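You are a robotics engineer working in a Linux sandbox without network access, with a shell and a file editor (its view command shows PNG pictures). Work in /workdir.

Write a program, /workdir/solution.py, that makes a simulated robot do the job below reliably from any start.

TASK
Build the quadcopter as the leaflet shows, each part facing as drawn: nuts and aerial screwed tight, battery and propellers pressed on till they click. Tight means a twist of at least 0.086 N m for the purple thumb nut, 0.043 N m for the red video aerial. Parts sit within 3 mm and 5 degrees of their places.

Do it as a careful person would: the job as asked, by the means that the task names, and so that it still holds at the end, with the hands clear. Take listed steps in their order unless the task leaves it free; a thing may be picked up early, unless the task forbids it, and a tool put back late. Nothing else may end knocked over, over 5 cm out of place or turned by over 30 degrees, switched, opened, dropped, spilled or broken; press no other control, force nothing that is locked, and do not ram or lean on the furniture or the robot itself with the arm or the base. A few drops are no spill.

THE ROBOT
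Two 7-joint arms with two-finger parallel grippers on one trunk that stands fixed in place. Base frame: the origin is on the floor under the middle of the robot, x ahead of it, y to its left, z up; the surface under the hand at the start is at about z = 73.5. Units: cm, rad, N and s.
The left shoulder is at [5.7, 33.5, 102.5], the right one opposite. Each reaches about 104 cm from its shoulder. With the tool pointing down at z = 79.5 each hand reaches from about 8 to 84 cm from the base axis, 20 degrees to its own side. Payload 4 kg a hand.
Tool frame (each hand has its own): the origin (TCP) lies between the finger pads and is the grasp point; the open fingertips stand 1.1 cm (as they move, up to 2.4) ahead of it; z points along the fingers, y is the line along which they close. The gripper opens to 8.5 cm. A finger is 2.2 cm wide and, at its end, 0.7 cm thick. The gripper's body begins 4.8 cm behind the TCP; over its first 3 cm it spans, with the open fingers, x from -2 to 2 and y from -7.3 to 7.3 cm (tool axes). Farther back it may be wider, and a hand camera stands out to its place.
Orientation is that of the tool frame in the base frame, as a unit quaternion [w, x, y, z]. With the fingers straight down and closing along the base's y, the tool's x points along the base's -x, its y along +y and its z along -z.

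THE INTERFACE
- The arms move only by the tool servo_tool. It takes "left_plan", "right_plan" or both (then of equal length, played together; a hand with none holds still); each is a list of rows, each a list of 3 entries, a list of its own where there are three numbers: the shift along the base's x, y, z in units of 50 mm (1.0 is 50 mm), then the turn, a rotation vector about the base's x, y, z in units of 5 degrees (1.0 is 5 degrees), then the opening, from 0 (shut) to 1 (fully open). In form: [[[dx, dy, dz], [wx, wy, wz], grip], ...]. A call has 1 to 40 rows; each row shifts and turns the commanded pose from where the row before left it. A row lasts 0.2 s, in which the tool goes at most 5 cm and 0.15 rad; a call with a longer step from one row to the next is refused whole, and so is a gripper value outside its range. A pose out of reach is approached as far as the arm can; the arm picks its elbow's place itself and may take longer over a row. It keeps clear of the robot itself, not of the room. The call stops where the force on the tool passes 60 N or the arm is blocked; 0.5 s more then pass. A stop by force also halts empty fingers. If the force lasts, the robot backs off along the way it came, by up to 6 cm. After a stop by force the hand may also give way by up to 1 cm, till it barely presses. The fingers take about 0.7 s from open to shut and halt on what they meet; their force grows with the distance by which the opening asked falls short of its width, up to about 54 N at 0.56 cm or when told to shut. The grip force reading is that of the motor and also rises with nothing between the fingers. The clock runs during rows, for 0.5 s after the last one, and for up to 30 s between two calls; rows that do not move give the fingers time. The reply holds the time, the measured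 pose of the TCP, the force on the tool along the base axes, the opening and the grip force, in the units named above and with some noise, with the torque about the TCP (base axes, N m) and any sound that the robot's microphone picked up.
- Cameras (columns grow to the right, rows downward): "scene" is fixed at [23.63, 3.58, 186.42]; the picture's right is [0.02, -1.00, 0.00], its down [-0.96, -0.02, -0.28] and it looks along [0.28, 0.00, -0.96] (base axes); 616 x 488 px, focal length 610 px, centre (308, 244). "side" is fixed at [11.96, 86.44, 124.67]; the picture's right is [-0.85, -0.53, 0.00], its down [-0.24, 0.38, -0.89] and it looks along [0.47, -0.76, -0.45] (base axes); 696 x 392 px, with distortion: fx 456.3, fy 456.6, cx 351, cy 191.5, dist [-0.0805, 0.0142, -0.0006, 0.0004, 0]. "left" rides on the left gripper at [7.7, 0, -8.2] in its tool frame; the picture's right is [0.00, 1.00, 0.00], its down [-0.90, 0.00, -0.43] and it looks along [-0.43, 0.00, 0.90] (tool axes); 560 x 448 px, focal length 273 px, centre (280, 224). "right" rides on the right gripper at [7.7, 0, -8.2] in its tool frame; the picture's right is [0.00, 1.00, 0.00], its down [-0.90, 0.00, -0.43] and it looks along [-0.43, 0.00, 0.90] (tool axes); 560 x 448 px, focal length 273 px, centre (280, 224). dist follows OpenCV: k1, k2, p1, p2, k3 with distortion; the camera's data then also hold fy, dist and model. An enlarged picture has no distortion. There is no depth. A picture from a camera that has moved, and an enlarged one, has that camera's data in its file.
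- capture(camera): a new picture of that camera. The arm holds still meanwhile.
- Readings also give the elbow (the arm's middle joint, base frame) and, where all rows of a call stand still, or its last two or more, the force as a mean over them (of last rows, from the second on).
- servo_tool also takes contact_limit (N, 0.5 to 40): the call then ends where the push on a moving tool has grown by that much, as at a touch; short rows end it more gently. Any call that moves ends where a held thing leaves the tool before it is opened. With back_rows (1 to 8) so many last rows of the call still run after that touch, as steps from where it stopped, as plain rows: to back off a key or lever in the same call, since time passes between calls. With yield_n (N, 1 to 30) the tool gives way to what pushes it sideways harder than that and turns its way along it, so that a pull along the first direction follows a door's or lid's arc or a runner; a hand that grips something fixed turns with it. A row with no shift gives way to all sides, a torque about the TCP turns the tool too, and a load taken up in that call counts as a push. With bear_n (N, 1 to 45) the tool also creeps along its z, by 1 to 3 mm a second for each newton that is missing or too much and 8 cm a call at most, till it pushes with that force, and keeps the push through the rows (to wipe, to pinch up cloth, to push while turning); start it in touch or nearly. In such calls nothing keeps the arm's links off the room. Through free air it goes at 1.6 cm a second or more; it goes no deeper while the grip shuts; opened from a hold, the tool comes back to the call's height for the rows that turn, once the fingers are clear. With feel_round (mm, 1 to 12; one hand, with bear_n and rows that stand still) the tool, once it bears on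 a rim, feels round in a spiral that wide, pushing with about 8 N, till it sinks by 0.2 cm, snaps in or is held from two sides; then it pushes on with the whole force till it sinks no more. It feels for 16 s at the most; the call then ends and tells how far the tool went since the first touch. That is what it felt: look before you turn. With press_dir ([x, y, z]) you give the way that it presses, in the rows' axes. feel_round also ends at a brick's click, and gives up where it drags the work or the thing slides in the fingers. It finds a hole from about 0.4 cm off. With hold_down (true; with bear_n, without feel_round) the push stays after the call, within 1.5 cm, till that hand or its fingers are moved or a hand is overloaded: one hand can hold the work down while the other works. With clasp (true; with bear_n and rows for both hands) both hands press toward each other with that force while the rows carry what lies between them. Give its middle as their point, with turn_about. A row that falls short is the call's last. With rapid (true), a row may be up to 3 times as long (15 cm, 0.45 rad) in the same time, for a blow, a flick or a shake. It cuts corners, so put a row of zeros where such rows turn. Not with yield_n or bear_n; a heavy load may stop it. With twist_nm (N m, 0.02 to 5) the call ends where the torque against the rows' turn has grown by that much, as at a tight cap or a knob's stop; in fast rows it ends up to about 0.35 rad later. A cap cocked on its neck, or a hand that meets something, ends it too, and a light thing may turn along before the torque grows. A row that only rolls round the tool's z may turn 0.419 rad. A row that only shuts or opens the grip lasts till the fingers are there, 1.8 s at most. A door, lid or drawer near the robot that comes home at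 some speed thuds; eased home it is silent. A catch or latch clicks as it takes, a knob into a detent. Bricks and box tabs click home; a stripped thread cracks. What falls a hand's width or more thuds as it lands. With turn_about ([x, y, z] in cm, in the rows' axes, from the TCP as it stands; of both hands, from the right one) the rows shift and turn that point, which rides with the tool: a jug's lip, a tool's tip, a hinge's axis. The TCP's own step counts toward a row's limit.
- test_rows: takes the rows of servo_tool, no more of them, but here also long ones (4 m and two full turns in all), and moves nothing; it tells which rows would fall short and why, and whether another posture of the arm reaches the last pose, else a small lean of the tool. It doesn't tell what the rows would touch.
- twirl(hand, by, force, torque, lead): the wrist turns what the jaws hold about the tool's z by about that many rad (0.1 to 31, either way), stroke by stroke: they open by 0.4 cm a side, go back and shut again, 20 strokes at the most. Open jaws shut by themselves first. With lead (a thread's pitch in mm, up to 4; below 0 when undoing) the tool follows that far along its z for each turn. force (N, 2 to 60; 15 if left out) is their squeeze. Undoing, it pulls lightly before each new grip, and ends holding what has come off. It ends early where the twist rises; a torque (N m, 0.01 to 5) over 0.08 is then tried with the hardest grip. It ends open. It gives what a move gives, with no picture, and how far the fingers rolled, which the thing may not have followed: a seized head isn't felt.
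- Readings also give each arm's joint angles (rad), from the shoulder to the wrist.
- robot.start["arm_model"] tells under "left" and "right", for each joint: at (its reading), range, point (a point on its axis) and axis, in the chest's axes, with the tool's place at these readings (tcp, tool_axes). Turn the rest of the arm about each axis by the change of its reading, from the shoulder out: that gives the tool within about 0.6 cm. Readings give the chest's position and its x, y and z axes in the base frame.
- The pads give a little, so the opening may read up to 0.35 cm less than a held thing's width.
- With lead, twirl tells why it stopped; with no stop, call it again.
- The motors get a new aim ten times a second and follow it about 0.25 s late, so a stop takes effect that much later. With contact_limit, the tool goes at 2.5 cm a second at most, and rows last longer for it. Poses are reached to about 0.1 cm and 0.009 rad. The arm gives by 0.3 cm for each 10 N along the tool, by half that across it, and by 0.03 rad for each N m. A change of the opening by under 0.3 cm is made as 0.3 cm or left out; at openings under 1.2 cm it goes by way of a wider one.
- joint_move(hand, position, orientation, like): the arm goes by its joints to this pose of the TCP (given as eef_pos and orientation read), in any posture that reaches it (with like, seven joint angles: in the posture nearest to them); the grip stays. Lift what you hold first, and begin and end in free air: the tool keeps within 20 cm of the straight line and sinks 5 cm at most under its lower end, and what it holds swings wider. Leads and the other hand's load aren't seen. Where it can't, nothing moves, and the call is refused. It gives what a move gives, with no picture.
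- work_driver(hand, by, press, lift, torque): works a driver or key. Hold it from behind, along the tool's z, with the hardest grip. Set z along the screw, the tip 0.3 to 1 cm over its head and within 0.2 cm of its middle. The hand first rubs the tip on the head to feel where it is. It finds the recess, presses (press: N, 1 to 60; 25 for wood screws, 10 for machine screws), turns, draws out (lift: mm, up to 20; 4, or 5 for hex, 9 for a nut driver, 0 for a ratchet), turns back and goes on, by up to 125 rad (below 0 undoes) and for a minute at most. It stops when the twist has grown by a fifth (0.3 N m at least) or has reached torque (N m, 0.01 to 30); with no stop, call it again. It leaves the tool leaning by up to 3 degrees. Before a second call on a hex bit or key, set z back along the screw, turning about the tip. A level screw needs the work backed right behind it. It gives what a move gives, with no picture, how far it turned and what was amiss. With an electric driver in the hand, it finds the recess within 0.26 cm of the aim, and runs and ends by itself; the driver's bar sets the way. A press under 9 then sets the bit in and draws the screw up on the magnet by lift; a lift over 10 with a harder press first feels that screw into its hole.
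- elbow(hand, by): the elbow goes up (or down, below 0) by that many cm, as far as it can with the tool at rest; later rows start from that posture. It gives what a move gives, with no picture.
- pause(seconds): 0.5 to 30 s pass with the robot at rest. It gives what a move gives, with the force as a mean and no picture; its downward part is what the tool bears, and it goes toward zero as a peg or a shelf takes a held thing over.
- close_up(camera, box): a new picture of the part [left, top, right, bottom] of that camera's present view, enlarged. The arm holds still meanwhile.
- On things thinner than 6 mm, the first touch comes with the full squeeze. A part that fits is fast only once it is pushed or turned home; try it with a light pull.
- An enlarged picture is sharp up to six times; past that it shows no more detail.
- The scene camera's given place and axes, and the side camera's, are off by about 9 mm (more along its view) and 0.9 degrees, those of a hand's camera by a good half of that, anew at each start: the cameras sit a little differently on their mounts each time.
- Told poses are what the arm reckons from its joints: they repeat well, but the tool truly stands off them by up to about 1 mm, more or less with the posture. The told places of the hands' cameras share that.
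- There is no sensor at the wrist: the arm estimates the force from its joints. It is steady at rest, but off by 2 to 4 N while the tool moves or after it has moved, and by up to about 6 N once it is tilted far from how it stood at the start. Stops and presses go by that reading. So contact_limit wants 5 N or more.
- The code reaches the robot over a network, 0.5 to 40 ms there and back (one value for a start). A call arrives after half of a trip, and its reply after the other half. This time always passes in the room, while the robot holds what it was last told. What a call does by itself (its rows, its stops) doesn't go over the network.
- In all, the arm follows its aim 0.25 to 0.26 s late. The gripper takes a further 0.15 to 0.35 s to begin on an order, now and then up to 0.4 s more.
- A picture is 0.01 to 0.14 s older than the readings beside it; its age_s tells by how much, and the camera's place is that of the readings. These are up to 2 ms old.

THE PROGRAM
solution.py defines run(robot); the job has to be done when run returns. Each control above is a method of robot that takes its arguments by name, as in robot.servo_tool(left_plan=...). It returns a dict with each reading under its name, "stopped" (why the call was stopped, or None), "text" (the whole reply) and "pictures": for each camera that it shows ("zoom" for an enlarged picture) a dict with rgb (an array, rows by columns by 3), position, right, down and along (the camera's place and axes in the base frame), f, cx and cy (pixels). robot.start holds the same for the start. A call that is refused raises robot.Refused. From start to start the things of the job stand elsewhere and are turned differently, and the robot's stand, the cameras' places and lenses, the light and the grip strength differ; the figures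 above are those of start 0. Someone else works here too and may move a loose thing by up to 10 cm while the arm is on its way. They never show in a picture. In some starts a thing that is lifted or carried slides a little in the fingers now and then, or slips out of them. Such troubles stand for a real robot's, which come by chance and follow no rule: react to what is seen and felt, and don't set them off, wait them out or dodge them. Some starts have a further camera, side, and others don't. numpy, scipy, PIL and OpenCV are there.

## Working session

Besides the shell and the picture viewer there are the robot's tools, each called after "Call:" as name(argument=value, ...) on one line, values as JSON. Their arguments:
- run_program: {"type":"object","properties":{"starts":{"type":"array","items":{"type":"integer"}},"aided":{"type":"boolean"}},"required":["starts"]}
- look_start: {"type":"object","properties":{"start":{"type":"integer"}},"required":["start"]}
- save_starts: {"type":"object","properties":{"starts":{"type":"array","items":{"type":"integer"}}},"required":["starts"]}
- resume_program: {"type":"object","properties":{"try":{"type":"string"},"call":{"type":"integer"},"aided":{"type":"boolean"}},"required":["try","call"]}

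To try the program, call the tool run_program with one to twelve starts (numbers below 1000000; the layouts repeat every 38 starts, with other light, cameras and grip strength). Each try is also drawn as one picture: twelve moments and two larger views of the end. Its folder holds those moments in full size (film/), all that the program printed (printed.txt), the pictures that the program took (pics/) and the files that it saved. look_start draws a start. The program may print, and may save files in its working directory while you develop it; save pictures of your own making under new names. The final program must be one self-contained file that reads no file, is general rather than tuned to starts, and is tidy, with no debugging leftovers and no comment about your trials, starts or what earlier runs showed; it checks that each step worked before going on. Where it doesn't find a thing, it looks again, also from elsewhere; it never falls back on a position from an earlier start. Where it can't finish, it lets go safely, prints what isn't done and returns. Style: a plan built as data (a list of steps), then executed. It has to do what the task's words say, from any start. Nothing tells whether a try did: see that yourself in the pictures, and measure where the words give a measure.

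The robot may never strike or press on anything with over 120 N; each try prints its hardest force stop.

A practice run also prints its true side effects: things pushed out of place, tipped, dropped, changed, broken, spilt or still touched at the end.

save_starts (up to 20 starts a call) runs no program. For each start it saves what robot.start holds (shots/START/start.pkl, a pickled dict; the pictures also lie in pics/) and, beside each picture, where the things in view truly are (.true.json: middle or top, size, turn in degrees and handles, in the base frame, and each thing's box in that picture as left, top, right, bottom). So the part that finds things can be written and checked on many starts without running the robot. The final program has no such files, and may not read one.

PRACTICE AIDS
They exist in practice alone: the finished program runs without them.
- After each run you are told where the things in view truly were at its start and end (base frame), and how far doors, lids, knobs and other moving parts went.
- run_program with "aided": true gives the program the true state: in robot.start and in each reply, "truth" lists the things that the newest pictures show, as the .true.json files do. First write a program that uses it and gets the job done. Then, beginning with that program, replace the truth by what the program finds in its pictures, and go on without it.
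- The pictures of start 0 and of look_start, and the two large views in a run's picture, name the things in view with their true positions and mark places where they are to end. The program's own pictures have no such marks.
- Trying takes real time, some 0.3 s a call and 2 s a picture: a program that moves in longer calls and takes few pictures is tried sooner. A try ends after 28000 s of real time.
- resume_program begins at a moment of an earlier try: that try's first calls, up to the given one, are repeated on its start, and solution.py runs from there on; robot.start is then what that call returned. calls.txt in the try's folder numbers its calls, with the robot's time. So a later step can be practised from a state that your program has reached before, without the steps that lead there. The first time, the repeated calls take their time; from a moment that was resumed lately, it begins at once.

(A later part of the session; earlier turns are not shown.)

```bash
cd /workdir; cat src/l_handle.py src/m_build.py; cat dev/dbg.py dev/x1.py dev/x2.py dev/t3.py dev/lib.py dev/show.py dev/lg.sh dev/build.sh
```

```text
# ----------------------------------------------------------------------------
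# Handling: taking parts up and setting them down.
# ----------------------------------------------------------------------------

class Handler(Observer):
    site = None

    def approach(self, transfer):
        transfer.hand.opening = min(FULL_OPENING, transfer.grip.width + 2.5)
        self.travel(transfer.hand, transfer.part.pose @ transfer.hold @ shift(z=-4.5))

    def grasp(self, transfer):
        part, hand, grip = transfer.part, transfer.hand, transfer.grip
        tool, load_pose = part.pose @ transfer.hold, None
        hand.opening = transfer.opening
        hand.go(tool @ shift(z=-3.5), tool @ shift(z=-2.5))
        if hand.go(tool, contact_limit=8):
            hand.set_opening(0)
            if abs(hand.width + 0.1 - grip.width) < 0.35:
                load_pose = self.measure_grasp(hand, part, grip)
        if load_pose is None:
            hand.shunned.append((tool, 0.9))
            hand.set_opening(max(transfer.opening, hand.width))
            hand.go(tool @ shift(z=-5))
            raise Trouble(f"the fingers did not get hold of the {part.kind.name}")
        part.pose = hand.tool @ load_pose
        hand.load, hand.grip, hand.load_pose, hand.origin = part, grip, load_pose, part.pose

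    def take(self, transfer):
        """Take up a part as planned; False if it lies so differently that it has to be planned anew."""
        part, hand, planned = transfer.part, transfer.hand, transfer.part.pose
        self.approach(transfer)
        self.spot(hand, part)
        if not part.kind.period:
            part.pose = part.pose @ turn("z", yaw_of(inverse(part.pose) @ planned))
        if apart(part.shape, planned, part.pose) > 0.8:
            return False
        self.grasp(transfer)
        hand.slide(1.5 * UP)
        self.check_load(hand)
        return True

    def lower(self, hand, goal, force=8):
        """Lower the load toward a pose till it touches; how high above that pose it is then."""
        hand.go(shift(z=hand.tool[2, 3] - (goal @ inverse(hand.load_pose))[2, 3]) @ goal @ inverse(hand.load_pose))
        hand.slide(-(self.height_over(hand, goal) + 1.0) * UP, 0.2, contact_limit=force)
        self.check_load(hand)
        return self.height_over(hand, goal)

    def height_over(self, hand, goal):
        return (hand.tool @ hand.load_pose)[2, 3] - goal[2, 3]

    def release(self, hand):
        if hand.load:
            hand.load.pose, hand.load = hand.tool @ hand.load_pose, None
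            hand.set_opening(hand.grip.width + 0.7)
        hand.slide(-4.5 * hand.tool[:3, 2])

    def set_down(self, hand, goal):
        part = hand.load
        self.travel(hand, shift(z=1.2) @ goal @ inverse(hand.load_pose))
        self.measure_load(hand, hand.shoot_at(apply(hand.tool @ hand.load_pose, part.shape.points)))
        hand.go(shift(z=0.8) @ goal @ inverse(hand.load_pose))
        if self.lower(hand, goal, 6) > 0.35:
            raise Trouble(f"the {part.kind.name} met something where it was to be set down")
        self.release(hand)
        part.pose = goal
        self.spot(hand, part)

    def let_go(self, hand):
        """Put back what the hand holds, and raise the hand."""
        if hand.load and hand.load.base is None:
            hand.slide(1.5 * UP)
            self.check_load(hand)
            goal = best_berth(self.bench, hand, self.site)
            self.head_for(hand, shift(z=1.5) @ goal @ inverse(hand.load_pose))
            self.lower(hand, goal, 6)
        if hand.load:
            self.release(hand)
        if hand.tool[2, 3] < TABLE + 18:
            hand.slide((TABLE + 18 - hand.tool[2, 3]) * UP)

    def carry(self, part, choose):
        """Move a part as the choice has it, choosing anew if it is found elsewhere."""
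        for _ in range(4):
            transfer = choose()
            if transfer is None:
                raise Trouble(f"there is no way to take the {part.kind.name}")
            if self.take(transfer):
                return self.set_down(transfer.hand, transfer.goal)
        raise Trouble(f"the {part.kind.name} keeps moving")

    def move_aside(self, part):
        step = next(step for step in PLAN if step.kind is part.kind and step.name not in self.bench.built)
        seats = [flat(*self.site, TABLE) @ place_in_drone(step) @ turn("z", spin) for spin in part.kind.spins]
        self.carry(part, lambda: best_relay(self.bench, self.hands, part, self.site, seats))

    def prepare_site(self):
        bench = self.bench
        self.site = best_site(bench, self.hands)
        goal = flat(*self.site, TABLE)
        moved = apart(BOTTOM.shape, goal, bench.base.pose) > 0.5
        for part in bench.loose():
            if in_the_way(self.site, part, part.pose) and (moved or part.kind not in EARLY):
                self.move_aside(part)
        if moved:
            self.carry(bench.base, lambda: best_transfer(bench, self.hands, bench.base, bench.base.pose, [goal], False))


# ----------------------------------------------------------------------------
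# Building: mounting one part after the other.
# ----------------------------------------------------------------------------

PITCH = 0.7
SNUG, TIGHT, AMPLE = 0.05, 0.12, 0.25
NUDGES = [(0, 0), (0, 0), (0.12, 0), (-0.06, 0.1), (-0.06, -0.1)]


class Mounting:
    """One step of the plan, done with a part that the hand has taken."""

    def __init__(self, handler, step, transfer):
        self.handler, self.step, self.hand = handler, step, transfer.hand
        self.part, self.host = transfer.part, handler.bench.built[step.host]
        self.seat_on_host = inverse(self.host.pose) @ transfer.goal

    @property
    def seat(self):
        return self.host.pose @ self.seat_on_host

    def insert(self):
        """Lower the load over its pins, trying again a little aside if it lands on top of them."""
        hand, step = self.hand, self.step
        self.handler.travel(hand, shift(z=step.lead + 1.0) @ self.seat @ inverse(hand.load_pose))
        for nudge in NUDGES:
            height = self.handler.lower(hand, self.line_up(shift(*nudge)))
            if height < step.stop + 0.25:
                self.part.pose = hand.tool @ hand.load_pose
                self.part.ride_on(self.handler.bench.base)
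                return
            hand.slide((step.lead + 0.6 - height) * UP)
        raise Trouble(f"the {step.name} does not go down onto its seat")

    def line_up(self, nudge):
        """Bring the load just over its seat, by pictures that show both; the pose to lower it to."""
        hand, part = self.hand, self.part
        for attempt in range(4):
            view = hand.shoot_at(np.r_[self.host.cloud, apply(hand.tool @ hand.load_pose, part.shape.points)], 0.3)
            self.handler.measure_load(hand, view)
            self.handler.measure_host(hand, view, self.host, 0.3 if attempt else 1.0)
            goal = self.seat @ nudge
            if not part.kind.period:
                goal = goal @ turn("z", yaw_of(inverse(goal) @ part.pose))
            off = inverse(goal) @ part.pose
            if attempt and np.linalg.norm(off[:2, 3]) < 0.07 and abs(yaw_of(off)) < 0.7:
                break
            hand.go(shift(z=self.step.lead + 0.35) @ goal @ inverse(hand.load_pose))
            self.handler.check_load(hand)
        return goal

    def screw(self):
        """Twirl the load down till it is snug, with the fingers centred anew between spells, and tighten it."""
        hand, part = self.hand, self.part
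        grip_height = hand.tool[2, 3] - part.pose[2, 3]
        hand.load = None
        for _ in range(8):
            reply = hand.send("twirl", hand=hand.name, by=13, force=15, torque=SNUG, lead=PITCH)
            hand.opening = max(hand.width, hand.grip.width + 0.7)
            height = self.measure()[2, 3]
            starts = np.array([tool_at(apply(self.seat, (0, 0, max(0, height) + grip_height)), yaw_of(hand.tool @ DOWN) + back)
                               for back in (0, 45, 90)])
            hand.go(starts[np.argmin(np.maximum(hand.strain(starts), hand.strain(starts @ turn("z", self.step.tightening))))])
            if reply["stopped"] and height < 0.22 and self.tighten() > TIGHT:
                return
        raise Trouble(f"the {self.step.name} does not screw tight")

    def tighten(self):
        """Turn on with the hardest grip, pushing so that the drone does not turn along; the twist reached (N m)."""
        hand, twists, reached = self.hand, [], 0.0
        hand.set_opening(0)
        hand.bear(self.step.push)
        while len(twists) < 8 and reached < AMPLE:
            hand.play([hand.row(rotation=-np.radians(self.step.tightening / 8) * UP)], bear_n=self.step.push)
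            twists.append(hand.reading("wrist_torque")[2])
            reached = max(reached, sum(twists[-3:]) / 3)
        hand.bear(1)
        hand.set_opening(hand.grip.width + 0.7)
        return reached

    def press(self):
        """Press the load down, harder and harder, till it clicks."""
        hand = self.hand
        for force in (20, 33, 45, 45):
            if not hand.clicked:
                hand.bear(force)
        for _ in range(3):
            if not hand.clicked:
                hand.slide(-0.25 * UP)
        hand.bear(1, 8)

    def measure(self):
        """Measure the part on the drone; its pose as seen from its seat."""
        hand, part, step = self.hand, self.part, self.step
        view = hand.shoot_at(np.r_[self.host.cloud, part.cloud], 0.3)
        self.handler.measure_host(hand, view, self.host, 0.8)
        guesses = [shift(z=z) @ self.seat for z in np.arange(0, step.stop + step.lead, 0.3)]
        slack = THREADED if step.fastening == "screw" else LOOSELY_SEATED
        found = best_fit(view, part.shape, guesses, self.handler.surroundings(hand, view, part), slack, 0.4, enough=0.6)
        if found.score < SURE:
            part.ride_on(None)
            raise Trouble(f"the {step.name} is not on its seat")
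        part.pose = found.pose
        return inverse(self.seat) @ found.pose

    def sits_right(self):
        off = self.measure()
        return np.linalg.norm(off[:3, 3]) < 0.25 and tilt_of(off) < 4 and (abs(yaw_of(off)) < 4 or not self.part.kind.period)

    def finish(self):
        """Fasten the part, let go of it and check it."""
        hand, step = self.hand, self.step
        if step.fastening == "screw":
            self.screw()
        if step.fastening == "press":
            self.press()
        self.handler.release(hand)
        if not self.sits_right():
            raise Trouble(f"the {step.name} does not sit right")
        if step.fastening == "press" and not hand.clicked:
            raise Trouble(f"the {step.name} did not click")
        self.part.pose = self.seat
        self.handler.bench.attach(step.name, self.part)


class Builder(Handler):
    def seats(self, step):
        return [self.bench.built[step.host].pose @ step.seat @ turn("z", spin) for spin in step.kind.spins]

    def fetch(self, step):
        """Take up a part for a step, first setting it down elsewhere if it can't go straight to its seat."""
        bench = self.bench
        for _ in range(8):
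            parts = [part for part in bench.loose() if part.kind is step.kind]
            if not parts:
                raise Trouble(f"the {step.kind.name} was not found")
            options = [best_transfer(bench, self.hands, part, part.pose, self.seats(step), True) for part in parts]
            if not any(options):
                self.move_aside(parts[0])
                continue
            transfer = min(filter(None, options), key=lambda option: option.cost)
            if self.take(transfer):
                return transfer
        raise Trouble(f"no {step.kind.name} could be taken up")

    def mount(self, step):
        if self.bench.base.pose is None:
            raise Trouble(f"the {BASE} was not found")
        if self.bench.perched():
            return self.mend(step, self.bench.perched())
        mounting = Mounting(self, step, self.fetch(step))
        mounting.hand.clicked = False
        mounting.insert()
        mounting.finish()

    def mend(self, step, part):
        """Go on with a part that was left on the drone unfinished."""
        seat = min(self.seats(step), key=lambda seat: apart(part.shape, seat, part.pose))
        transfer = best_transfer(self.bench, self.hands, part, seat, [seat], True)
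        if transfer is None:
            raise Trouble(f"the {step.name} can't be reached")
        mounting = Mounting(self, step, transfer)
        self.approach(transfer)
        sits_right = mounting.sits_right()
        self.grasp(transfer)
        if step.fastening == "none" and not sits_right:
            part.ride_on(None)
            transfer.hand.slide((step.lead + 0.5) * UP)
            mounting.insert()
        mounting.finish()

    def recover(self):
        for hand in self.hands:
            self.let_go(hand)
        self.review()


# ---- development hooks (never in the final file)
import pickle, time, os, traceback
DBG=dict(n=0,calls=0,fits=[],t0=time.time())
def _r(a,n=2): return np.round(np.asarray(a,float),n).tolist()
LOG=open('log.txt','w',buffering=1)
def log(*a): print(f"[{DBG['calls']}]",*a,file=LOG)
_fit=fit
def fit(views,shape,guess,others,slack,span,frame=np.eye(4)):
    r=_fit(views,shape,guess,others,slack,span,frame)
    import sys
    fr=sys._getframe(1)
    while fr.f_code.co_name in ('best_fit','<listcomp>'): fr=fr.f_back
    who=fr.f_code.co_name
    if who!='trial':
        name=next((k.name for k,_ in INVENTORY if k.shape is shape),'drone')
        d=inverse(guess)@r.pose; v=views[0]
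        log(f"  fit#{v.n} {who} {name} score {r.score:.2f} n{r.seen} d{_r(r.pose[:3,3]-guess[:3,3])} rot{_r(np.degrees(to_step(r.pose@inverse(guess))[3:]),1)}")
        with open('fits.pkl','ab') as f: pickle.dump(dict(n=v.n,who=who,name=name,guess=guess,pose=r.pose,slack=slack,span=span,
            shape=name if name!='drone' else [(s.rings,s.paint) for s in shape.solids],
            others=[(next((k.name for k,_ in INVENTORY if k.shape is sh),None) or [(s.rings,s.paint) for s in sh.solids],T) for sh,T in others]),f)
    return r
_shoot=Hand.shoot
def shoot(self,*a):
    v=_shoot(self,*a); DBG['calls']+=1; v.n=DBG['calls']; os.makedirs('v',exist_ok=True)
    cv2.imwrite(f'v/{v.n}.png',v.rgb[...,::-1])
    pickle.dump(dict(told=v.told,camera=v.camera,f=v.f,centre=v.centre,tool=v.tool,width=self.width,hand=self.name),open(f'v/{v.n}.pkl','wb'))
    return v
Hand.shoot=shoot
_send=Hand.send
def send(self,control,**k):
    r=_send(self,control,**k); DBG['calls']+=1
    rows=k.get(self.name+'_plan'); opts={a:b for a,b in k.items() if not a.endswith('_plan')}
    extra=[l for l in r['text'].split('\n') if not l.startswith(('left_','right_','time','chest','left joints','right joints'))]
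    if not hasattr(self,'cmd') or r['stopped'] or not rows or set(opts)-{'contact_limit'}: self.cmd=np.array(self.reading('eef_pos'),float)
    else: self.cmd=self.cmd+5*np.sum([x[0] for x in rows],0)
    log(f"{self.name[0]} {control if not rows else len(rows)} {opts or ''} t{r['time']:.0f} p{_r(self.tool[:3,3])} e{_r(self.reading('eef_pos')-self.cmd)} w{self.width} F{self.reading('contact_force')}{' T'+str(self.reading('wrist_torque')[2]) if 'bear_n' in k else ''}".replace(', ',','),*extra)
    return r
Hand.send=send
def _trace(cls,name):
    f=getattr(cls,name)
    def g(self,*a,**k):
        log('>',name,*[x.name if hasattr(x,'name') else x.kind.name+str(_r(x.middle,1) if x.pose is not None else None) if isinstance(x,Part) else f"{x.part.kind.name}{_r(x.part.middle,1)} {x.hand.name} lean{lean_of(x.part.pose@x.hold):.0f}/{lean_of(x.goal@x.hold):.0f} open{x.opening:.1f} cost{x.cost:.2f}" if isinstance(x,Transfer) else _r(x) if isinstance(x,float) else '' for x in a],f"real {time.time()-DBG['t0']:.0f}")
        r=f(self,*a,**k)
        if isinstance(r,(bool,float,np.floating,np.bool_)): log('<',name,round(float(r),3))
        if name=='measure': log('< seated',self.step.name,_r(r[:3,3]),'tilt',_r(tilt_of(r),1),'yaw',_r(yaw_of(r),1))
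        if name in ('survey','review'): log('WORLD',*[f"{p.kind.name}{_r([*p.middle[:2],yaw_of(p.pose)],1) if p.pose is not None else None}" for p in self.bench.parts if p.base is None])
        return r
    setattr(cls,name,g)
for n in ('survey','review','calibrate','take','set_down','let_go','move_aside','prepare_site','lower','mount','mend','search'):
    if hasattr(Builder,n): _trace(Builder,n)
for n in ('line_up','screw','tighten','press','measure'): _trace(Mounting,n)
_trace(Hand,'calibrate')
def save_state(b,tag):
    st=dict(calls=DBG['calls'],site=b.site,table=b.bench.table,parts=[(p.placed,p.base is not None) for p in b.bench.parts],built={k:b.bench.parts.index(p) for k,p in b.bench.built.items()},
        hands=[dict(correction=h.correction,bias=h.bias,parked=h.parked,opening=h.opening) for h in b.hands])
    st['start']={k:b.hands[0].robot.start[k] for k in ('arm_model','pictures','chest position')}
    pickle.dump(st,open(f'state_{DBG["calls"]}.pkl','wb')); log('STATE',tag)
def load_state(b,st):
    b.site=st['site']; b.bench.table=st['table']; DBG['calls']=st['calls']
    for p,(T,on) in zip(b.bench.parts,st['parts']): p.placed=T; p.base=b.bench.base if on else None
    b.bench.built={k:b.bench.parts[i] for k,i in st['built'].items()}
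    b.bench.drone=Kind('drone',[s.moved(inverse(b.bench.base.pose)@p.pose) for p in b.bench.built.values() for s in p.shape.solids])
    for h,d in zip(b.hands,st['hands']): h.__dict__.update(d)
class Proxy:
    def __init__(s,robot,extra): s.r=robot; s.start={**robot.start,**extra}
    def __getattr__(s,k): return getattr(s.r,k)
def resumed(robot,path):
    st=pickle.load(open(path,'rb')); st['calls']+=1
    b=Builder(Proxy(robot,{**robot.pause(seconds=0.5),**st['start']})); load_state(b,st); return b
def attempt(f,*a):
    for k in range(5):
        try:
            if k: f.__self__.recover()
            return f(*a)
        except Trouble as t: print('trouble:',DBG['calls'],t); log('TROUBLE',t)
    raise RuntimeError('gave up')
def run(robot):
    b=Builder(robot)
    try:
        b.survey(); save_state(b,'surveyed')
        if b.bench.missing(): print('missing',[p.kind.name for p in b.bench.missing()])
        attempt(b.prepare_site); log('site',_r(b.site,1)); save_state(b,'site')
        for step in PLAN:
            attempt(b.mount,step); save_state(b,step.name)
        for h in b.hands: b.park(h)
        print('DONE')
    except Exception: print(traceback.format_exc(limit=-1)[-300:]); log(traceback.format_exc())
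def run(robot):
    b=resumed(robot,'/workdir/runs/013_start0/state_260.pkl')
    try:
        h,g=b.hands
        def nut():
            r=robot.capture(camera='left'); r=robot.capture(camera='scene') if not any('aerial' in t['name'] for t in r['truth']) else r
            t={t['name']:t for t in r.get('truth',[])}
            n,p=t['red video aerial'],t['drone top plate']
            return n['centre'][2],n['tilt'],p['yaw'],wrap(n['yaw']-p['yaw'])
        print(nut())
        h.set_opening(0); print(nut())
        h.bear(15)
        for k in range(14):
            rs=[h.play([h.row(rotation=(0,0,-0.027))],bear_n=15) for j in range(6)]
            print(round(yaw_of(h.tool)),round(np.mean([r['left_wrist_torque'][2] for r in rs]),2),h.width,round(h.tool[2,3],2),nut(),[r['heard'] for r in rs if 'heard' in r])
        h.bear(1); h.set_opening(2.6); h.slide(5*UP)
    except Exception: traceback.print_exc(limit=-2)
exec(open('dev/lib.py').read())
class R: pass
for s in map(int,sys.argv[1:]):
    r=R(); r.start=pickle.load(open(f'shots/{s}/start.pkl','rb')); B=Builder(r); b=B.bench
    vs=[View(a['pic']) for a in pickle.load(open(f'runs/011_start{s}/views.pkl','rb'))[:12]]
    b.table=Chart(vs).tabletop(); b.identify(vs,b.parts[:1]); b.identify(vs,b.parts[1:])
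    t=time.time(); site=B.site=best_site(b,B.hands); print(s,'plate',b.base.pose[:2,3].round(),round(yaw_of(b.base.pose)),'site',site.round(),round(time.time()-t,1))
    goal=flat(*site,TABLE); moved=apart(BOTTOM.shape,goal,b.base.pose)>.5; line=''
    def say(tag,p,o): 
        return f" {tag}:{p.kind.name[:7]}"+(f"({o.hand.name[0]}{o.cost:.1f}"+(f",{lean_of(p.pose@o.hold):.0f}°" if lean_of(p.pose@o.hold)>3 else '')+")" if o else 'NONE')
    for p in b.loose():
        if in_the_way(site,p,p.pose) and (moved or p.kind not in EARLY):
            st=next(x for x in PLAN if x.kind is p.kind); o=best_relay(b,B.hands,p,site,[goal@place_in_drone(st)@turn('z',a) for a in p.kind.spins]); line+=say('CLEAR',p,o)
            if o: p.pose=o.goal
    if moved: line+=say('MOVE',b.base,best_transfer(b,B.hands,b.base,b.base.pose,[goal],False)); b.base.pose=goal
    for st in PLAN:
        for k in range(4):
            parts=[p for p in b.loose() if p.kind is st.kind]
            os_=[(best_transfer(b,B.hands,p,p.pose,B.seats(st),True),p) for p in parts]; os_=[o for o in os_ if o[0]]
            if os_: break
            o=best_relay(b,B.hands,parts[0],site,B.seats(st)); line+=say('RELAY',parts[0],o)
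            if not o: break
            parts[0].pose=o.goal
        if os_: o,p=min(os_,key=lambda o:o[0].cost); line+=f" {o.hand.name[0]}{o.cost:.1f}"; p.pose=o.goal
        else: p=parts[0]; p.pose=B.seats(st)[0]; line+=' FAIL'
        p.attach(b.base); b.built[st.name]=p
    print('   ',line,round(time.time()-t),'s')
import sys,glob,pickle,json,time
sys.path.insert(0,'/workdir/dev')
for f in sorted(glob.glob('/workdir/src/[a-z]_*.py')): exec(compile(open(f).read(),f,'exec'))
from montage import montage
def draw(view,shape,T,others=(),col=(255,0,255),im=None,zoom=1,span=0.1):
    if im is None: im=cv2.resize((255*(view.rgb/255.)**0.8).astype(np.uint8),None,fx=zoom,fy=zoom,interpolation=cv2.INTER_CUBIC)
    o=Outline(view,shape,T,others,count=3000)
    if len(o):
        g,t=Matches(view,o,T,span).misfit(T,0.4*span)
        for u,tt in zip((view.project(apply(T,o.points))+0.5)*zoom-0.5,t):
            cv2.circle(im,(int(u[0]*16),int(u[1]*16)),12,(0,255,255) if tt>0.2 else col,-1,cv2.LINE_AA,4)
    return im
def wire(view,solids,T,im=None,col=(255,0,255),zoom=1):
    if im is None: im=cv2.resize((255*(view.rgb/255.)**0.7).astype(np.uint8),None,fx=zoom,fy=zoom,interpolation=cv2.INTER_CUBIC)
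    sh=Shape(solids); u=(view.project(apply(T,sh.points))+.5)*zoom-.5
    for e in sh.edges: cv2.line(im,tuple(np.int32(u[e[0]]*16)),tuple(np.int32(u[e[1]]*16)),col,1,cv2.LINE_AA,4)
    return im
def truth(s):
    out={}
    for f in glob.glob(f'/workdir/shots/{s}/pics/*.true.json'):
        d=json.load(open(f))
        for a in (d if isinstance(d,list) else d['things']): out[(a['name'],tuple(a['centre']))]=a
    return list(out.values())
"""show.py RUN n1 n2 ... : overlay of the fits on pictures n (append 'r' for raw)"""
import os
exec(open('/workdir/dev/lib.py').read())
KN={k.name:k for k,_ in INVENTORY}
def rundir(r): return sorted(glob.glob(f'/workdir/runs/{r}*'))[0] if not os.path.isdir(f'/workdir/runs/{r}') else f'/workdir/runs/{r}'
import os
def getview(d,n):
    m=pickle.load(open(f'{d}/v/{n}.pkl','rb')); T=m['told']
    v=View(dict(rgb=cv2.imread(f'{d}/v/{n}.png')[...,::-1].copy(),position=T[:3,3],right=T[:3,0],down=T[:3,1],along=T[:3,2],f=m['f'],cx=m['centre'][0]+.5,cy=m['centre'][1]+.5))
    v.camera=m['camera']; v.tool=m['tool']; v.width=m['width']; v.n=n; return v
def getfits(d):
    out=[]
    if os.path.exists(f'{d}/fits.pkl'):
      with open(f'{d}/fits.pkl','rb') as f:
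        while True:
            try: out.append(pickle.load(f))
            except EOFError: break
    return out
def sh(x): return KN[x].shape if isinstance(x,str) else Shape([Solid(r,p) for r,p in x])
if __name__=='__main__':
    d=rundir(sys.argv[1]); F=getfits(d); ims=[]
    for a in sys.argv[2:]:
        n=int(a.rstrip('r')); v=getview(d,n); im=cv2.resize((255*(v.rgb/255.)**0.8).astype(np.uint8),None,fx=1,fy=1)
        if not a.endswith('r'):
            last={f['name']:f for f in F if f['n']==n}
            for f in last.values(): im=draw(v,sh(f['shape']),f['pose'],[(sh(s),T) for s,T in f['others']],im=im)
        ims.append(im)
    montage(ims,'/workdir/dev/m.png',min(3,len(ims)) if len(ims)!=4 else 2,None,sys.argv[2:])
#!/bin/bash
# lg.sh RUN from to [width]: log lines between two call numbers
awk -v a=$2 -v b=$3 '{n=substr($1,2)+0} n>=a && n<=b' /workdir/runs/$1*/log.txt | sed 's/; the commanded pose is now the measured one//; s/contact_limit/cl/; s/ real [0-9]*//; s/, /,/g; s/-0\.0\([],]\)/0\1/g; s/0\.0\([],]\)/0\1/g' | cut -c1-${4:-170}
#!/bin/bash
# usage: build.sh [extra files...] -> solution.py
cd /workdir; cat src/[a-z]_*.py "$@" > solution.py; python3 -m py_compile solution.py
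```

```bash
cd /workdir; for s in 0 2 3; do echo == $s; grep -E "TROUBLE|< seated|< tighten|STATE|WORLD" runs/024_start$s/log.txt | cut -c1-130 | awk '/seated/ {last=$0; next} {if(last){print last; last=""}; print}' | grep -v STATE; done
```

```text
== 0
[53] WORLD leaflet[92.1, -3.9, 3.4] bottom plate[61.6, -3.5, 174.4] top plate[52.3, 39.6, -140.2] yellow propeller[80.6, -35.6, 11
[131] < seated driver board [0.06, -0.01, 0.02] tilt 0.1 yaw 0.0
[148] < seated flight controller [-0.01, 0.01, -0.01] tilt 0.1 yaw -0.0
[165] < seated camera [-0.02, 0.0, 0.04] tilt 0.2 yaw 0.5
[181] < seated front left arm [-0.01, 0.0, 0.03] tilt 0.3 yaw -0.1
[197] < seated front right arm [-0.01, 0.02, -0.0] tilt 0.5 yaw -0.3
[205] TROUBLE the white arm slipped out of the fingers
[231] WORLD leaflet[92.1, -3.9, 3.4] bottom plate[54.1, -2.2, -156.3] top plate[52.2, 39.6, -140.3] yellow propeller[80.6, -35.6, 
[250] < seated rear left arm [0.08, 0.04, 0.09] tilt 0.2 yaw -0.3
[286] < seated rear right arm [-0.01, -0.04, 0.01] tilt 0.3 yaw -0.0
[293] TROUBLE the top plate slipped out of the fingers
[319] WORLD leaflet[92.1, -3.9, 3.4] bottom plate[54.2, -2.1, -156.3] top plate[52.2, 39.6, -139.1] yellow propeller[80.5, -35.6, 
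[346] < seated top plate [0.0, -0.01, 0.06] tilt 0.1 yaw 0.0
[369] < seated front left nut [-0.02, 0.02, -0.03] tilt 0.2 yaw -0.0
[382] < tighten 0.173
[384] < seated front left nut [-0.02, 0.01, -0.04] tilt 0.2 yaw -0.0
[407] < seated front right nut [-0.01, -0.0, -0.01] tilt 0.3 yaw 0.0
[419] < tighten 0.367
[421] < seated front right nut [-0.01, 0.0, 0.0] tilt 0.1 yaw 0.0
[444] < seated rear left nut [0.01, 0.0, -0.02] tilt 0.2 yaw -0.0
[454] < tighten 0.267
[456] < seated rear left nut [0.0, 0.01, -0.04] tilt 0.2 yaw -0.0
[474] < seated rear right nut [0.01, 0.0, 0.12] tilt 0.2 yaw -0.0
[477] TROUBLE the drone is not where it was
[503] WORLD leaflet[92.1, -3.9, 3.4] bottom plate[54.3, -1.6, -163.6] yellow propeller[80.5, -35.6, 11.1] yellow propeller[46.4, -
[512] < seated rear right nut [0.01, -0.0, -0.01] tilt 0.2 yaw 0.0
[523] < tighten 0.277
[525] < seated rear right nut [0.01, 0.0, -0.03] tilt 0.2 yaw -0.0
[548] TROUBLE the aerial slipped out of the fingers
[574] WORLD leaflet[92.1, -3.9, 3.4] bottom plate[54.3, -1.6, -165.2] yellow propeller[80.5, -35.6, 11.1] yellow propeller[46.4, -
[608] < seated aerial [-0.01, -0.02, 0.0] tilt 0.2 yaw 0.1
[619] < tighten 0.33
[621] < seated aerial [0.01, -0.03, 0.02] tilt 0.2 yaw -0.0
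[629] TROUBLE the fingers did not get hold of the battery
[655] WORLD leaflet[92.1, -3.9, 3.4] bottom plate[54.3, -1.6, -165.7] yellow propeller[80.6, -35.6, 11.1] yellow propeller[46.4, -
[664] TROUBLE the battery slipped out of the fingers
[690] WORLD leaflet[92.1, -3.9, 3.4] bottom plate[54.3, -1.6, -165.6] yellow propeller[80.5, -35.6, 11.1] yellow propeller[46.4, -
[726] < seated battery [0.0, -0.0, 0.02] tilt 1.0 yaw -0.0
[749] < seated front left propeller [-0.04, 0.02, -0.09] tilt 0.2 yaw -0.7
[772] < seated front right propeller [-0.02, -0.04, -0.05] tilt 0.0 yaw 1.1
[812] < seated rear left propeller [-0.02, -0.02, -0.0] tilt 0.1 yaw -0.8
[831] < seated rear right propeller [-0.02, 0.02, -0.02] tilt 0.4 yaw 0.7
== 2
[53] WORLD leaflet[91.6, -8.2, 6.8] bottom plate[66.5, -12.9, 169.2] top plate[55.1, 39.9, -127.6] yellow propeller[42.1, -19.4, 1
[131] < seated driver board [-0.04, 0.01, -0.01] tilt 0.5 yaw -0.1
[153] < seated flight controller [-0.02, 0.01, -0.03] tilt 0.1 yaw 0.1
[171] < seated camera [-0.01, 0.01, 0.05] tilt 0.0 yaw 0.4
[187] < seated front left arm [-0.02, 0.01, -0.04] tilt 0.3 yaw -0.2
[206] < seated front right arm [0.02, 0.03, -0.02] tilt 0.1 yaw -0.2
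[225] < seated rear left arm [-0.05, 0.0, -0.02] tilt 0.4 yaw -0.2
[260] < seated rear right arm [0.03, -0.02, -0.01] tilt 0.1 yaw 0.4
[278] < seated top plate [-0.01, 0.01, 0.03] tilt 0.1 yaw -0.3
[304] < seated front left nut [-0.01, 0.01, -0.04] tilt 0.3 yaw -0.0
[313] < tighten 0.25
[315] < seated front left nut [-0.02, 0.03, -0.05] tilt 0.3 yaw -0.0
[353] < seated front right nut [-0.0, 0.02, -0.04] tilt 0.2 yaw -0.0
[364] < tighten 0.333
[366] < seated front right nut [0.0, 0.02, -0.05] tilt 0.2 yaw -0.0
[402] < seated rear left nut [-0.01, 0.01, -0.06] tilt 0.1 yaw -0.0
[413] < tighten 0.267
[415] < seated rear left nut [0.01, -0.0, -0.07] tilt 0.2 yaw 0.0
[451] < seated rear right nut [0.0, 0.0, -0.02] tilt 0.2 yaw -0.0
[463] < tighten 0.257
[465] < seated rear right nut [0.01, 0.0, -0.03] tilt 0.2 yaw 0.0
[515] < seated aerial [0.0, -0.0, -0.03] tilt 0.2 yaw -0.0
[528] < tighten 0.307
[530] < seated aerial [0.01, -0.01, -0.1] tilt 0.2 yaw -0.0
[549] < seated battery [0.03, 0.0, -0.07] tilt 0.5 yaw -0.0
[568] < seated front left propeller [0.0, -0.01, 0.06] tilt 0.3 yaw -0.1
[592] < seated front right propeller [0.0, 0.01, 0.02] tilt 0.4 yaw 0.4
[617] < seated rear left propeller [-0.0, 0.01, 0.06] tilt 0.4 yaw -0.5
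[637] < seated rear right propeller [0.01, 0.01, 0.08] tilt 0.2 yaw -1.4
== 3
[53] WORLD leaflet[87.4, -13.3, -0.3] bottom plate[59.0, -7.4, 2.6] top plate[55.4, 42.6, -170.8] yellow propeller[69.4, -41.6, 11
[100] < seated driver board [0.02, 0.04, 0.0] tilt 0.1 yaw 0.0
[117] < seated flight controller [0.02, -0.02, 0.09] tilt 0.7 yaw -0.1
[135] < seated camera [0.06, -0.01, 0.16] tilt 0.5 yaw 0.4
[153] < seated front left arm [-0.0, -0.01, 0.01] tilt 0.4 yaw -0.0
[170] < seated front right arm [-0.02, 0.03, -0.03] tilt 0.6 yaw -0.0
[187] < seated rear left arm [-0.01, 0.02, -0.03] tilt 0.1 yaw -0.1
[203] < seated rear right arm [-0.01, 0.02, 0.03] tilt 0.1 yaw -0.3
[244] < seated top plate [-0.01, 0.02, 0.0] tilt 0.0 yaw -0.1
[265] < seated front left nut [0.02, -0.0, -0.06] tilt 0.4 yaw 0.0
[276] < tighten 0.35
[278] < seated front left nut [0.0, -0.0, -0.01] tilt 0.0 yaw 0.0
[301] < seated front right nut [-0.03, -0.02, -0.02] tilt 0.2 yaw -0.1
[311] < tighten 0.267
[313] < seated front right nut [-0.01, -0.0, -0.04] tilt 0.2 yaw -0.0
[334] < seated rear left nut [0.01, 0.01, -0.06] tilt 0.5 yaw -0.0
[346] < tighten 0.29
[348] < seated rear left nut [0.01, 0.02, -0.05] tilt 0.2 yaw 0.0
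[388] < seated rear right nut [0.01, 0.02, -0.02] tilt 0.6 yaw 0.1
[398] < tighten 0.25
[400] < seated rear right nut [-0.01, 0.01, -0.01] tilt 0.2 yaw -0.0
[450] < seated aerial [-0.0, -0.03, -0.02] tilt 0.3 yaw -0.0
[463] < tighten 0.163
[465] < seated aerial [0.0, -0.04, -0.04] tilt 0.4 yaw 0.0
[486] < seated battery [-0.03, 0.01, -0.03] tilt 0.4 yaw -0.1
[505] < seated front left propeller [-0.0, 0.0, 0.02] tilt 0.1 yaw 0.1
[527] < seated front right propeller [0.01, 0.01, 0.03] tilt 0.1 yaw -0.2
[546] < seated rear left propeller [-0.02, -0.0, 0.01] tilt 0.2 yaw 0.7
[565] < seated rear right propeller [0.0, 0.01, 0.05] tilt 0.3 yaw -0.2
```

```bash
cd /workdir; ls runs/024_start0 | head -50; cat runs/024_start0/printed.txt | head -80
```

```text
calls.txt
film
film.png
fits.pkl
log.txt
pics
printed.txt
solution.py
state_114.pkl
state_131.pkl
state_148.pkl
state_165.pkl
state_181.pkl
state_197.pkl
state_250.pkl
state_286.pkl
state_346.pkl
state_384.pkl
state_421.pkl
state_456.pkl
state_525.pkl
state_53.pkl
state_621.pkl
state_726.pkl
state_749.pkl
state_772.pkl
state_812.pkl
state_831.pkl
v
trouble: 205 the white arm slipped out of the fingers
trouble: 293 the top plate slipped out of the fingers
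trouble: 477 the drone is not where it was
trouble: 548 the aerial slipped out of the fingers
trouble: 629 the fingers did not get hold of the battery
trouble: 664 the battery slipped out of the fingers
DONE
```

```bash
cd /workdir; dev/lg.sh 024_start0 197 206 200; echo ...; dev/lg.sh 024_start0 286 294 200; echo ...; dev/lg.sh 024_start0 466 478 200; echo ...; dev/lg.sh 024_start0 540 549 200; echo ...; dev/lg.sh 024_start0 621 630 200; echo ...; dev/lg.sh 024_start0 655 665 200
```

```text
[197]   fit#197 measure_drone drone score 0.89 n563 d[0.06,-0.04,0] rot[0,0,-0.1]
[197]   fit#197 measure red arm score 0.97 n745 d[0,-0.03,0] rot[-0.1,-0.5,-0.3]
[197] < seated front right arm [-0.01,0.02,0] tilt 0.5 yaw -0.3
[197] STATE front right arm
[197] > mount rear left arm
[197] > take white arm[59.0,22.4,76.0] left lean0/0 open3.1 cost0.70
[198] l 9  t313 p[56.72,22.66,81.38] e[-0.07,0,-0.08] w4.16 F[0.7,-0.1,-1.4]
[199]   fit#199 spot white arm score 0.99 n1084 d[-0.07,0.03,0.01] rot[0,0,-0.1]
[200] l 2  t314 p[56.66,22.67,79.52] e[-0.09,0.01,-0.01] w3.08 F[1.6,0.4,-0.6]
[201] l 1 {'cl': 8} t316 p[56.73,22.62,76.94] e[-0.04,-0.03,-0.02] w3.08 F[0.9,-0.4,0.7]
[202] l 1  t318 p[56.69,22.65,77.01] e[-0.08,0,0.05] w1.61 F[0.5,-0.9,-0.8]
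[203]   fit#203 measure_grasp white arm score 0.97 n915 d[-0.01,-0.03,0.02] rot[0,0,0.4]
[204] l 1  t318 p[56.77,22.66,78.43] e[-0.05,0,-0.04] w1.61 F[2.0,-1.1,-2.5]
[204] < take 1.0
[205] l 13  t320 p[56.83,22.38,86.28] e[0,0,0] w0.0 F[1.9,0.1,-0.9] stopped in row 4 (left hand): the held thing left the tool
[205] TROUBLE the white arm slipped out of the fingers
[205] > let_go left
[206] l 3  t321 p[56.8,22.37,91.51] e[-0.03,-0.01,0.01] w0.0 F[0.3,-0.1,-0.4]
[206] > let_go right
[206] > review
...
[286]   fit#286 measure_drone drone score 0.96 n604 d[0.06,-0.06,0.01] rot[0,0,0]
[286]   fit#286 measure white arm score 0.96 n559 d[0.03,-0.03,0.01] rot[-0.3,0.1,0]
[286] < seated rear right arm [-0.01,-0.04,0.01] tilt 0.3 yaw -0.0
[286] STATE rear right arm
[286] > mount top plate
[286] > take top plate[52.2,39.6,74.1] left lean0/0 open5.7 cost0.01
[287] l 23  t435 p[52.29,39.76,80.67] e[-0.11,0.12,-0.01] w6.72 F[1.7,0.5,-1.3]
[288]   fit#288 spot top plate score 0.94 n1095 d[0.01,0.01,0] rot[0,0,0.2]
[289] l 2  t436 p[52.35,39.72,78.64] e[-0.11,0.14,-0.04] w5.73 F[1.7,0.4,0.8]
[290] l 1 {'cl': 8} t437 p[52.28,39.6,76.17] e[-0.18,0.04,-0.05] w5.73 F[0.7,0,0]
[291] l 1  t439 p[52.31,39.62,76.2] e[-0.15,0.06,-0.02] w4.16 F[1.0,-0.7,-0.2]
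[292]   fit#292 measure_grasp top plate score 0.93 n931 d[0.07,0.01,0] rot[0,0,0.1]
[293] l 1  t440 p[52.32,39.67,77.67] e[-0.14,0.1,-0.03] w3.52 F[0.6,-0.2,-1.6]
[293] TROUBLE the top plate slipped out of the fingers
[293] > let_go left
[294] l 7  t441 p[52.34,39.69,77.89] e[0,0,0] w1.36 F[-0.3,-0.4,-2.5] stopped in row 1 (left hand): the held thing left the tool
[294] > let_go right
[294] > review
...
[466] l 1  t1170 p[56.62,2.58,82.84] e[-0.03,0.05,-0.17] w1.56 F[2.1,-0.1,-0.6]
[467]   fit#467 measure_load thumb nut score 0.77 n116 d[0,0,0] rot[-0.2,0,0]
[467]   fit#467 measure_drone drone score 0.78 n775 d[0.07,0.02,-0.01] rot[0,0,0]
[467] > lower left 
[468] l 1  t1171 p[56.67,2.5,82.77] e[-0.03,0.01,-0.22] w1.56 F[1.6,-0.6,0.3]
[469] l 13 {'cl': 8} t1174 p[56.7,2.54,81.56] e[0,0,0] w1.56 F[1.1,-0.7,0.8] stopped in row 10 (left hand): the force on the tool changed by as much as was asked; the commanded pose now lies on the ro
[469] < lower 0.361
[469] > screw
[470] l twirl {'hand': 'left','by': 13,'force': 15,'torque': 0.05,'lead': 0.7} t1234 p[56.8,2.63,81.39] e[0,0,0] w2.37 F[1.3,-0.1,-0.3] fingers rolled: 13.003 strokes: 6
[470] > measure
[471]   fit#471 measure_drone drone score 0.77 n639 d[0.05,-0.05,0.01] rot[0,0,-0.4]
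[471]   fit#471 measure thumb nut score 0.79 n128 d[0.01,0.01,0.27] rot[-0.2,0.2,0]
[471] < seated rear right nut [0.01,0,0.27] tilt 0.3 yaw -0.0
[472] l 7  t1236 p[56.73,2.6,81.58] e[-0.03,-0.01,0.11] w2.37 F[1.6,-0.4,0.2]
[473] l twirl {'hand': 'left','by': 13,'force': 15,'torque': 0.05,'lead': 0.7} t1296 p[56.83,2.65,81.31] e[0,0,0] w2.28 F[1.3,0.5,-0.3] fingers rolled: 13.003 strokes: 6
[473] > measure
[474]   fit#474 measure_drone drone score 0.80 n753 d[-0.01,0.01,0] rot[0,0,-0.2]
[474]   fit#474 measure thumb nut score 0.74 n145 d[0.01,0.01,0.12] rot[-0.1,0.1,0]
[474] < seated rear right nut [0.01,0,0.12] tilt 0.2 yaw -0.0
[475] l 7  t1298 p[56.68,2.57,81.32] e[-0.07,-0.04,0] w2.28 F[2.7,-0.4,-0.5]
[476] l twirl {'hand': 'left','by': 13,'force': 15,'torque': 0.05,'lead': 0.7} t1354 p[56.67,2.82,81.15] e[0,0,0] w2.32 F[0.9,0,0.3] fingers rolled: 11.537 strokes: 6 stopped: the twist at the wrist r
[476] > measure
[477]   fit#477 measure_drone drone score 0.27 n742 d[0.41,0.13,0] rot[0,0,1.3]
[477]   fit#477 measure_drone drone score 0.16 n712 d[0.51,-0.25,0] rot[0,0,2.5]
[477]   fit#477 measure_drone drone score 0.34 n736 d[-0.06,0.35,0] rot[0,0,-0.5]
[477]   fit#477 measure_drone drone score 0.04 n604 d[-0.13,-0.53,0] rot[0,0,-0.1]
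[477]   fit#477 measure_drone drone score 0.04 n631 d[-0.18,0.14,0] rot[0,0,0.4]
[477] TROUBLE the drone is not where it was
[477] > let_go left
[478] l 6  t1357 p[56.67,2.83,91.5] e[-0.01,-0.01,0] w2.32 F[1.5,-0.9,-0.9]
[478] > let_go right
[478] > review
...
[540]   fit#540 spot aerial score 0.87 n488 d[-0.06,-0.1,0] rot[0,0,3.0]
[540] > take aerial[47.9,45.9,77.1] left lean0/0 open3.3 cost0.04
[541] l 17  t1463 p[47.9,45.89,85.75] e[0,-0.02,0.08] w4.32 F[3.0,-1.4,-1.9]
[542]   fit#542 spot aerial score 0.93 n447 d[-0.05,0.1,0] rot[0,0,2.3]
[543] l 2  t1465 p[47.8,45.94,83.55] e[-0.09,-0.08,-0.01] w3.31 F[1.8,-0.7,-1.0]
[544] l 1 {'cl': 8} t1466 p[47.89,46.01,81.2] e[-0.09,-0.07,0.04] w3.31 F[1.8,-0.1,0.7]
[545] l 1  t1468 p[47.88,46.03,81.23] e[-0.1,-0.05,0.07] w1.73 F[2.7,0.4,-0.5]
[546]   fit#546 measure_grasp aerial score 0.89 n353 d[0.01,-0.02,0] rot[0,0,0.2]
[547] l 1  t1469 p[47.9,46.01,82.68] e[-0.1,-0.05,0.03] w1.73 F[2.3,-1.3,-3.4]
[547] < take 1.0
[548] l 18  t1472 p[55.43,18.83,90.75] e[0,0,0] w0.0 F[1.5,-0.8,0] heard: thud stopped in row 12 (left hand): the held thing left the tool
[548] TROUBLE the aerial slipped out of the fingers
[548] > let_go left
[549] l 1  t1472 p[55.41,18.81,91.55] e[-0.02,-0.02,0.05] w0.0 F[1.4,0.6,-1.1]
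[549] > let_go right
[549] > review
...
[621]   fit#621 measure_drone drone score 0.77 n723 d[0.03,0.04,0] rot[0,0,-0.3]
[621]   fit#621 measure_host top plate score 0.90 n467 d[0.01,0,0] rot[0,0,-0.2]
[621]   fit#621 measure aerial score 0.84 n256 d[0.03,0.01,0.02] rot[0,0.2,0]
[621] < seated aerial [0.01,-0.03,0.02] tilt 0.2 yaw -0.0
[621] STATE aerial
[621] > mount battery
[621] > move_aside battery[77.1,-5.5,75.0]
[621] > take battery[77.1,-5.5,75.0] left lean35/35 open5.0 cost0.93
[622] l 21  t1668 p[75.34,-2.17,81.13] e[-0.01,0,-0.02] w6.05 F[2.2,-0.5,-0.2]
[623]   fit#623 spot battery score 0.82 n1035 d[-0.08,0.38,0.02] rot[0,0,0.5]
[624] l 2  t1670 p[75.68,-2.86,79.35] e[-0.02,-0.08,-0.08] w5.04 F[0.8,-0.2,-0.2]
[625] l 1 {'cl': 8} t1671 p[76.4,-4.06,77.34] e[-0.02,-0.1,-0.11] w5.04 F[0.8,2.2,0.6]
[626] l 1  t1672 p[76.41,-4.04,77.47] e[-0.01,-0.08,0.02] w3.47 F[1.7,2.3,1.0]
[627]   fit#627 measure_grasp battery score 0.33 n1000 d[0.07,-0.08,0] rot[0,0,-0.7]
[627]   fit#627 measure_grasp battery score 0.42 n1016 d[0.53,-0.02,0.01] rot[0,0,2.2]
[627]   fit#627 measure_grasp battery score 0.40 n958 d[-0.09,-0.34,0.01] rot[0,0,-1.3]
[627]   fit#627 measure_grasp battery score 0.30 n1032 d[0.41,-0.06,0] rot[0,0,-2.3]
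[627]   fit#627 measure_grasp battery score 0.23 n1148 d[0.01,-0.32,0] rot[0,0,-0.9]
[627]   fit#627 measure_grasp battery score 0.27 n1004 d[-0.11,-0.41,0.01] rot[0,0,-7.4]
[627]   fit#627 measure_grasp battery score 0.21 n1172 d[0.09,-0.28,0] rot[0,0,2.0]
[627]   fit#627 measure_grasp battery score 0.16 n1173 d[0.01,-0.42,0] rot[0,0,-3.7]
[627]   fit#627 measure_grasp battery score 0.17 n1193 d[0.53,-0.11,0] rot[0,0,3.1]
[628] l 1  t1674 p[76.42,-4.05,77.35] e[-0.01,-0.07,-0.1] w4.99 F[2.1,-0.4,-0.2]
[629] l 2  t1675 p[74.96,-1.52,81.43] e[-0.04,-0.05,-0.14] w4.99 F[2.6,-0.6,0.2]
[629] TROUBLE the fingers did not get hold of the battery
[629] > let_go left
[630] l 6  t1677 p[74.98,-1.49,91.64] e[-0.02,-0.02,0] w4.99 F[1.6,-1.2,-1.4]
[630] > let_go right
[630] > review
...
[655] WORLD leaflet[92.1,-3.9,3.4] bottom plate[54.3,-1.6,-165.7] yellow propeller[80.6,-35.6,11.1] yellow propeller[46.4,-26.9,4.2] blue propeller[61.3,-20.2,38.6] blue propeller[48.7,-40.1,105.7] ba
[655] > mount battery
[655] > move_aside battery[77.1,-5.5,75.0]
[655] > take battery[77.1,-5.5,75.0] left lean24/24 open5.0 cost0.94
[656] r 11  t1718 p[37.94,-53.93,105.46] e[-0.05,-0.15,-0.28] w8.49 F[-0.2,-1.2,2.1]
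[657] l 23  t1723 p[75.81,-3.28,81.49] e[-0.01,-0.06,-0.06] w6.0 F[1.0,0.7,0]
[658]   fit#658 spot battery score 0.89 n931 d[-0.15,0.49,0] rot[0,0,0.4]
[659] l 2  t1724 p[76.15,-3.37,79.77] e[0.06,-0.03,0.02] w4.99 F[1.6,-0.4,1.8]
[660] l 1 {'cl': 8} t1726 p[76.55,-4.27,77.38] e[0.03,-0.01,-0.01] w4.99 F[2.2,0.3,0.5]
[661] l 1  t1727 p[76.55,-4.25,77.42] e[0.03,0.01,0.03] w3.47 F[2.0,-0.5,0]
[662]   fit#662 measure_grasp battery score 0.83 n877 d[-0.02,0,0] rot[0,0,0.2]
[663] l 1  t1729 p[76.58,-4.27,78.95] e[0.04,0.03,0.06] w3.47 F[-0.1,0.9,-2.9]
[663] < take 1.0
[663] > set_down left 
[664] l 16  t1731 p[68.12,5.89,86.66] e[0,0,0] w0.0 F[2.3,0.6,-0.1] heard: thud stopped in row 8 (left hand): the held thing left the tool
[664] TROUBLE the battery slipped out of the fingers
[664] > let_go left
[665] l 3  t1733 p[68.09,5.92,91.34] e[-0.03,0.03,-0.16] w0.0 F[2.0,-0.8,-0.1]
[665] > let_go right
[665] > review
```

View /workdir/runs/024_start0/film.png

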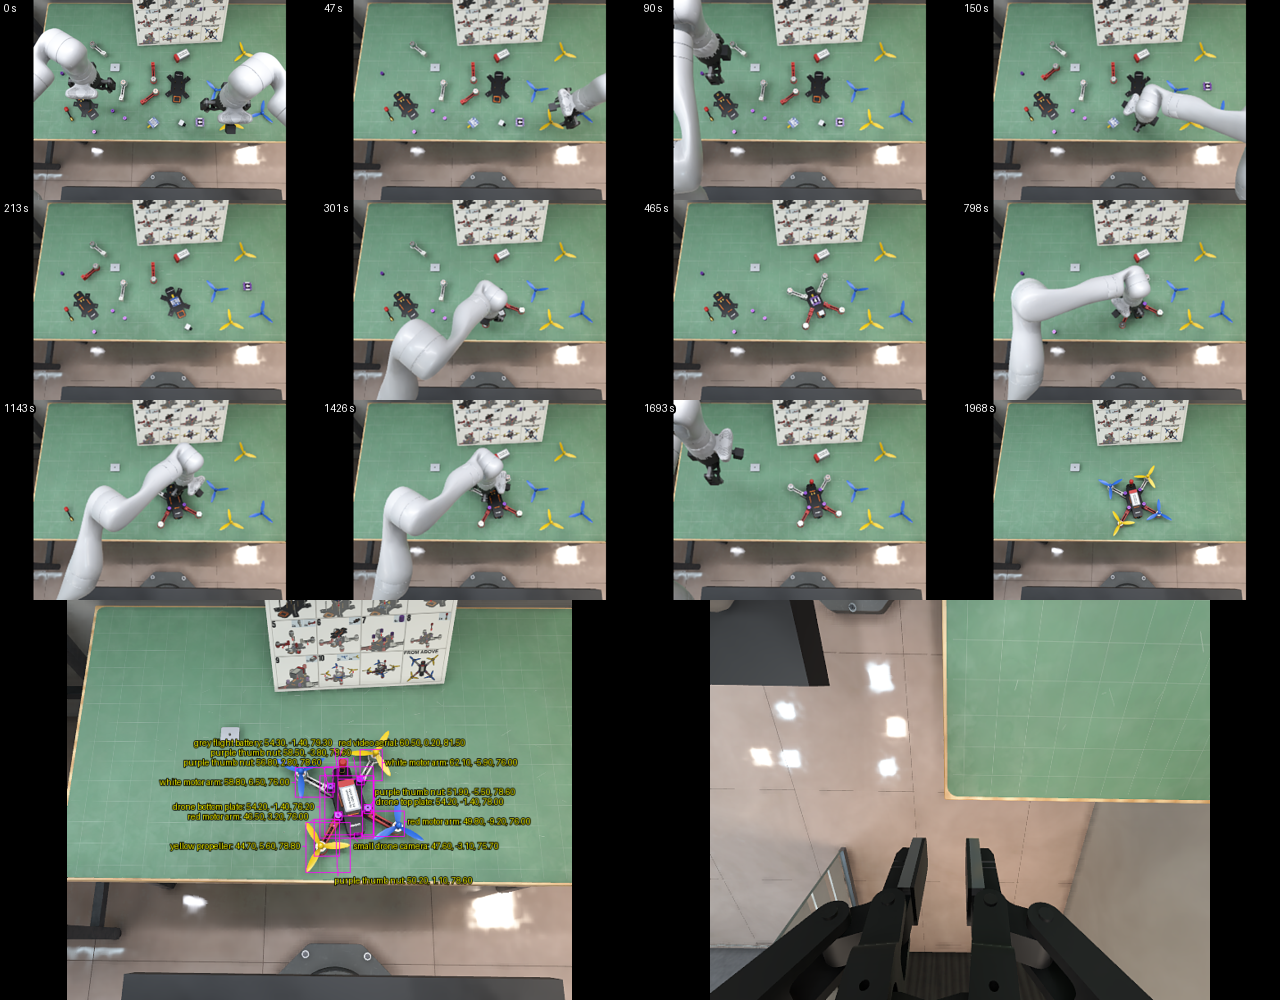

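```bash
cd /workdir; grep -E "WORLD|site" runs/024_start1/log.txt | cut -c1-900 | tail -3; ls runs/024_start1/state*; for s in 0 1 2 3; do grep real runs/024_start$s/log.txt | tail -1 | grep -o "real.*"; tail -1 runs/024_start$s/calls.txt | cut -c1-100; done; dev/lg.sh 024_start1 627 629 | head -3; python3 dev/show.py 024_start0 627 662 477
```

```text
[444] WORLD leaflet[92.1, -2.5, 1.2] bottom plate[54.4, -3.3, -90.9] yellow propeller[62.1, -50.1, 59.9] yellow propeller[71.2, -34.2, 65.0] blue propeller[47.0, -41.8, 46.3] blue propeller[60.1, -17.7, 78.8] battery[76.4, -15.1, -52.1] aerial[79.1, -3.8, 89.5] stand[71.0, 27.2, 0.1]
[470] WORLD leaflet[92.1, -2.5, 1.2] bottom plate[54.4, -3.3, -91.0] yellow propeller[62.0, -50.0, 59.9] yellow propeller[71.2, -34.2, 65.0] blue propeller[47.0, -41.7, 46.3] blue propeller[60.1, -17.6, 78.9] battery[76.4, -15.2, -52.2] aerial[79.1, -3.9, 89.4] stand[71.0, 27.2, 0.1]
[496] WORLD leaflet[92.1, -2.5, 1.2] bottom plate[54.3, -3.3, -90.9] yellow propeller[62.0, -50.0, 59.9] yellow propeller[71.2, -34.2, 65.0] blue propeller[47.0, -41.7, 46.2] blue propeller[60.1, -17.7, 78.8] battery[76.4, -15.2, -52.3] aerial[79.1, -3.8, 89.5] stand[71.0, 27.2, 0.1]
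runs/024_start1/state_100.pkl
runs/024_start1/state_116.pkl
runs/024_start1/state_147.pkl
runs/024_start1/state_168.pkl
runs/024_start1/state_184.pkl
runs/024_start1/state_201.pkl
runs/024_start1/state_217.pkl
runs/024_start1/state_233.pkl
runs/024_start1/state_249.pkl
runs/024_start1/state_287.pkl
runs/024_start1/state_323.pkl
runs/024_start1/state_359.pkl
runs/024_start1/state_392.pkl
runs/024_start1/state_53.pkl
real 2714
832 1967.9 s servo_tool
real 2025
496 1437.4 s close_up
real 2978
638 1688.6 s servo_tool
real 2322
566 1537.2 s servo_tool
```

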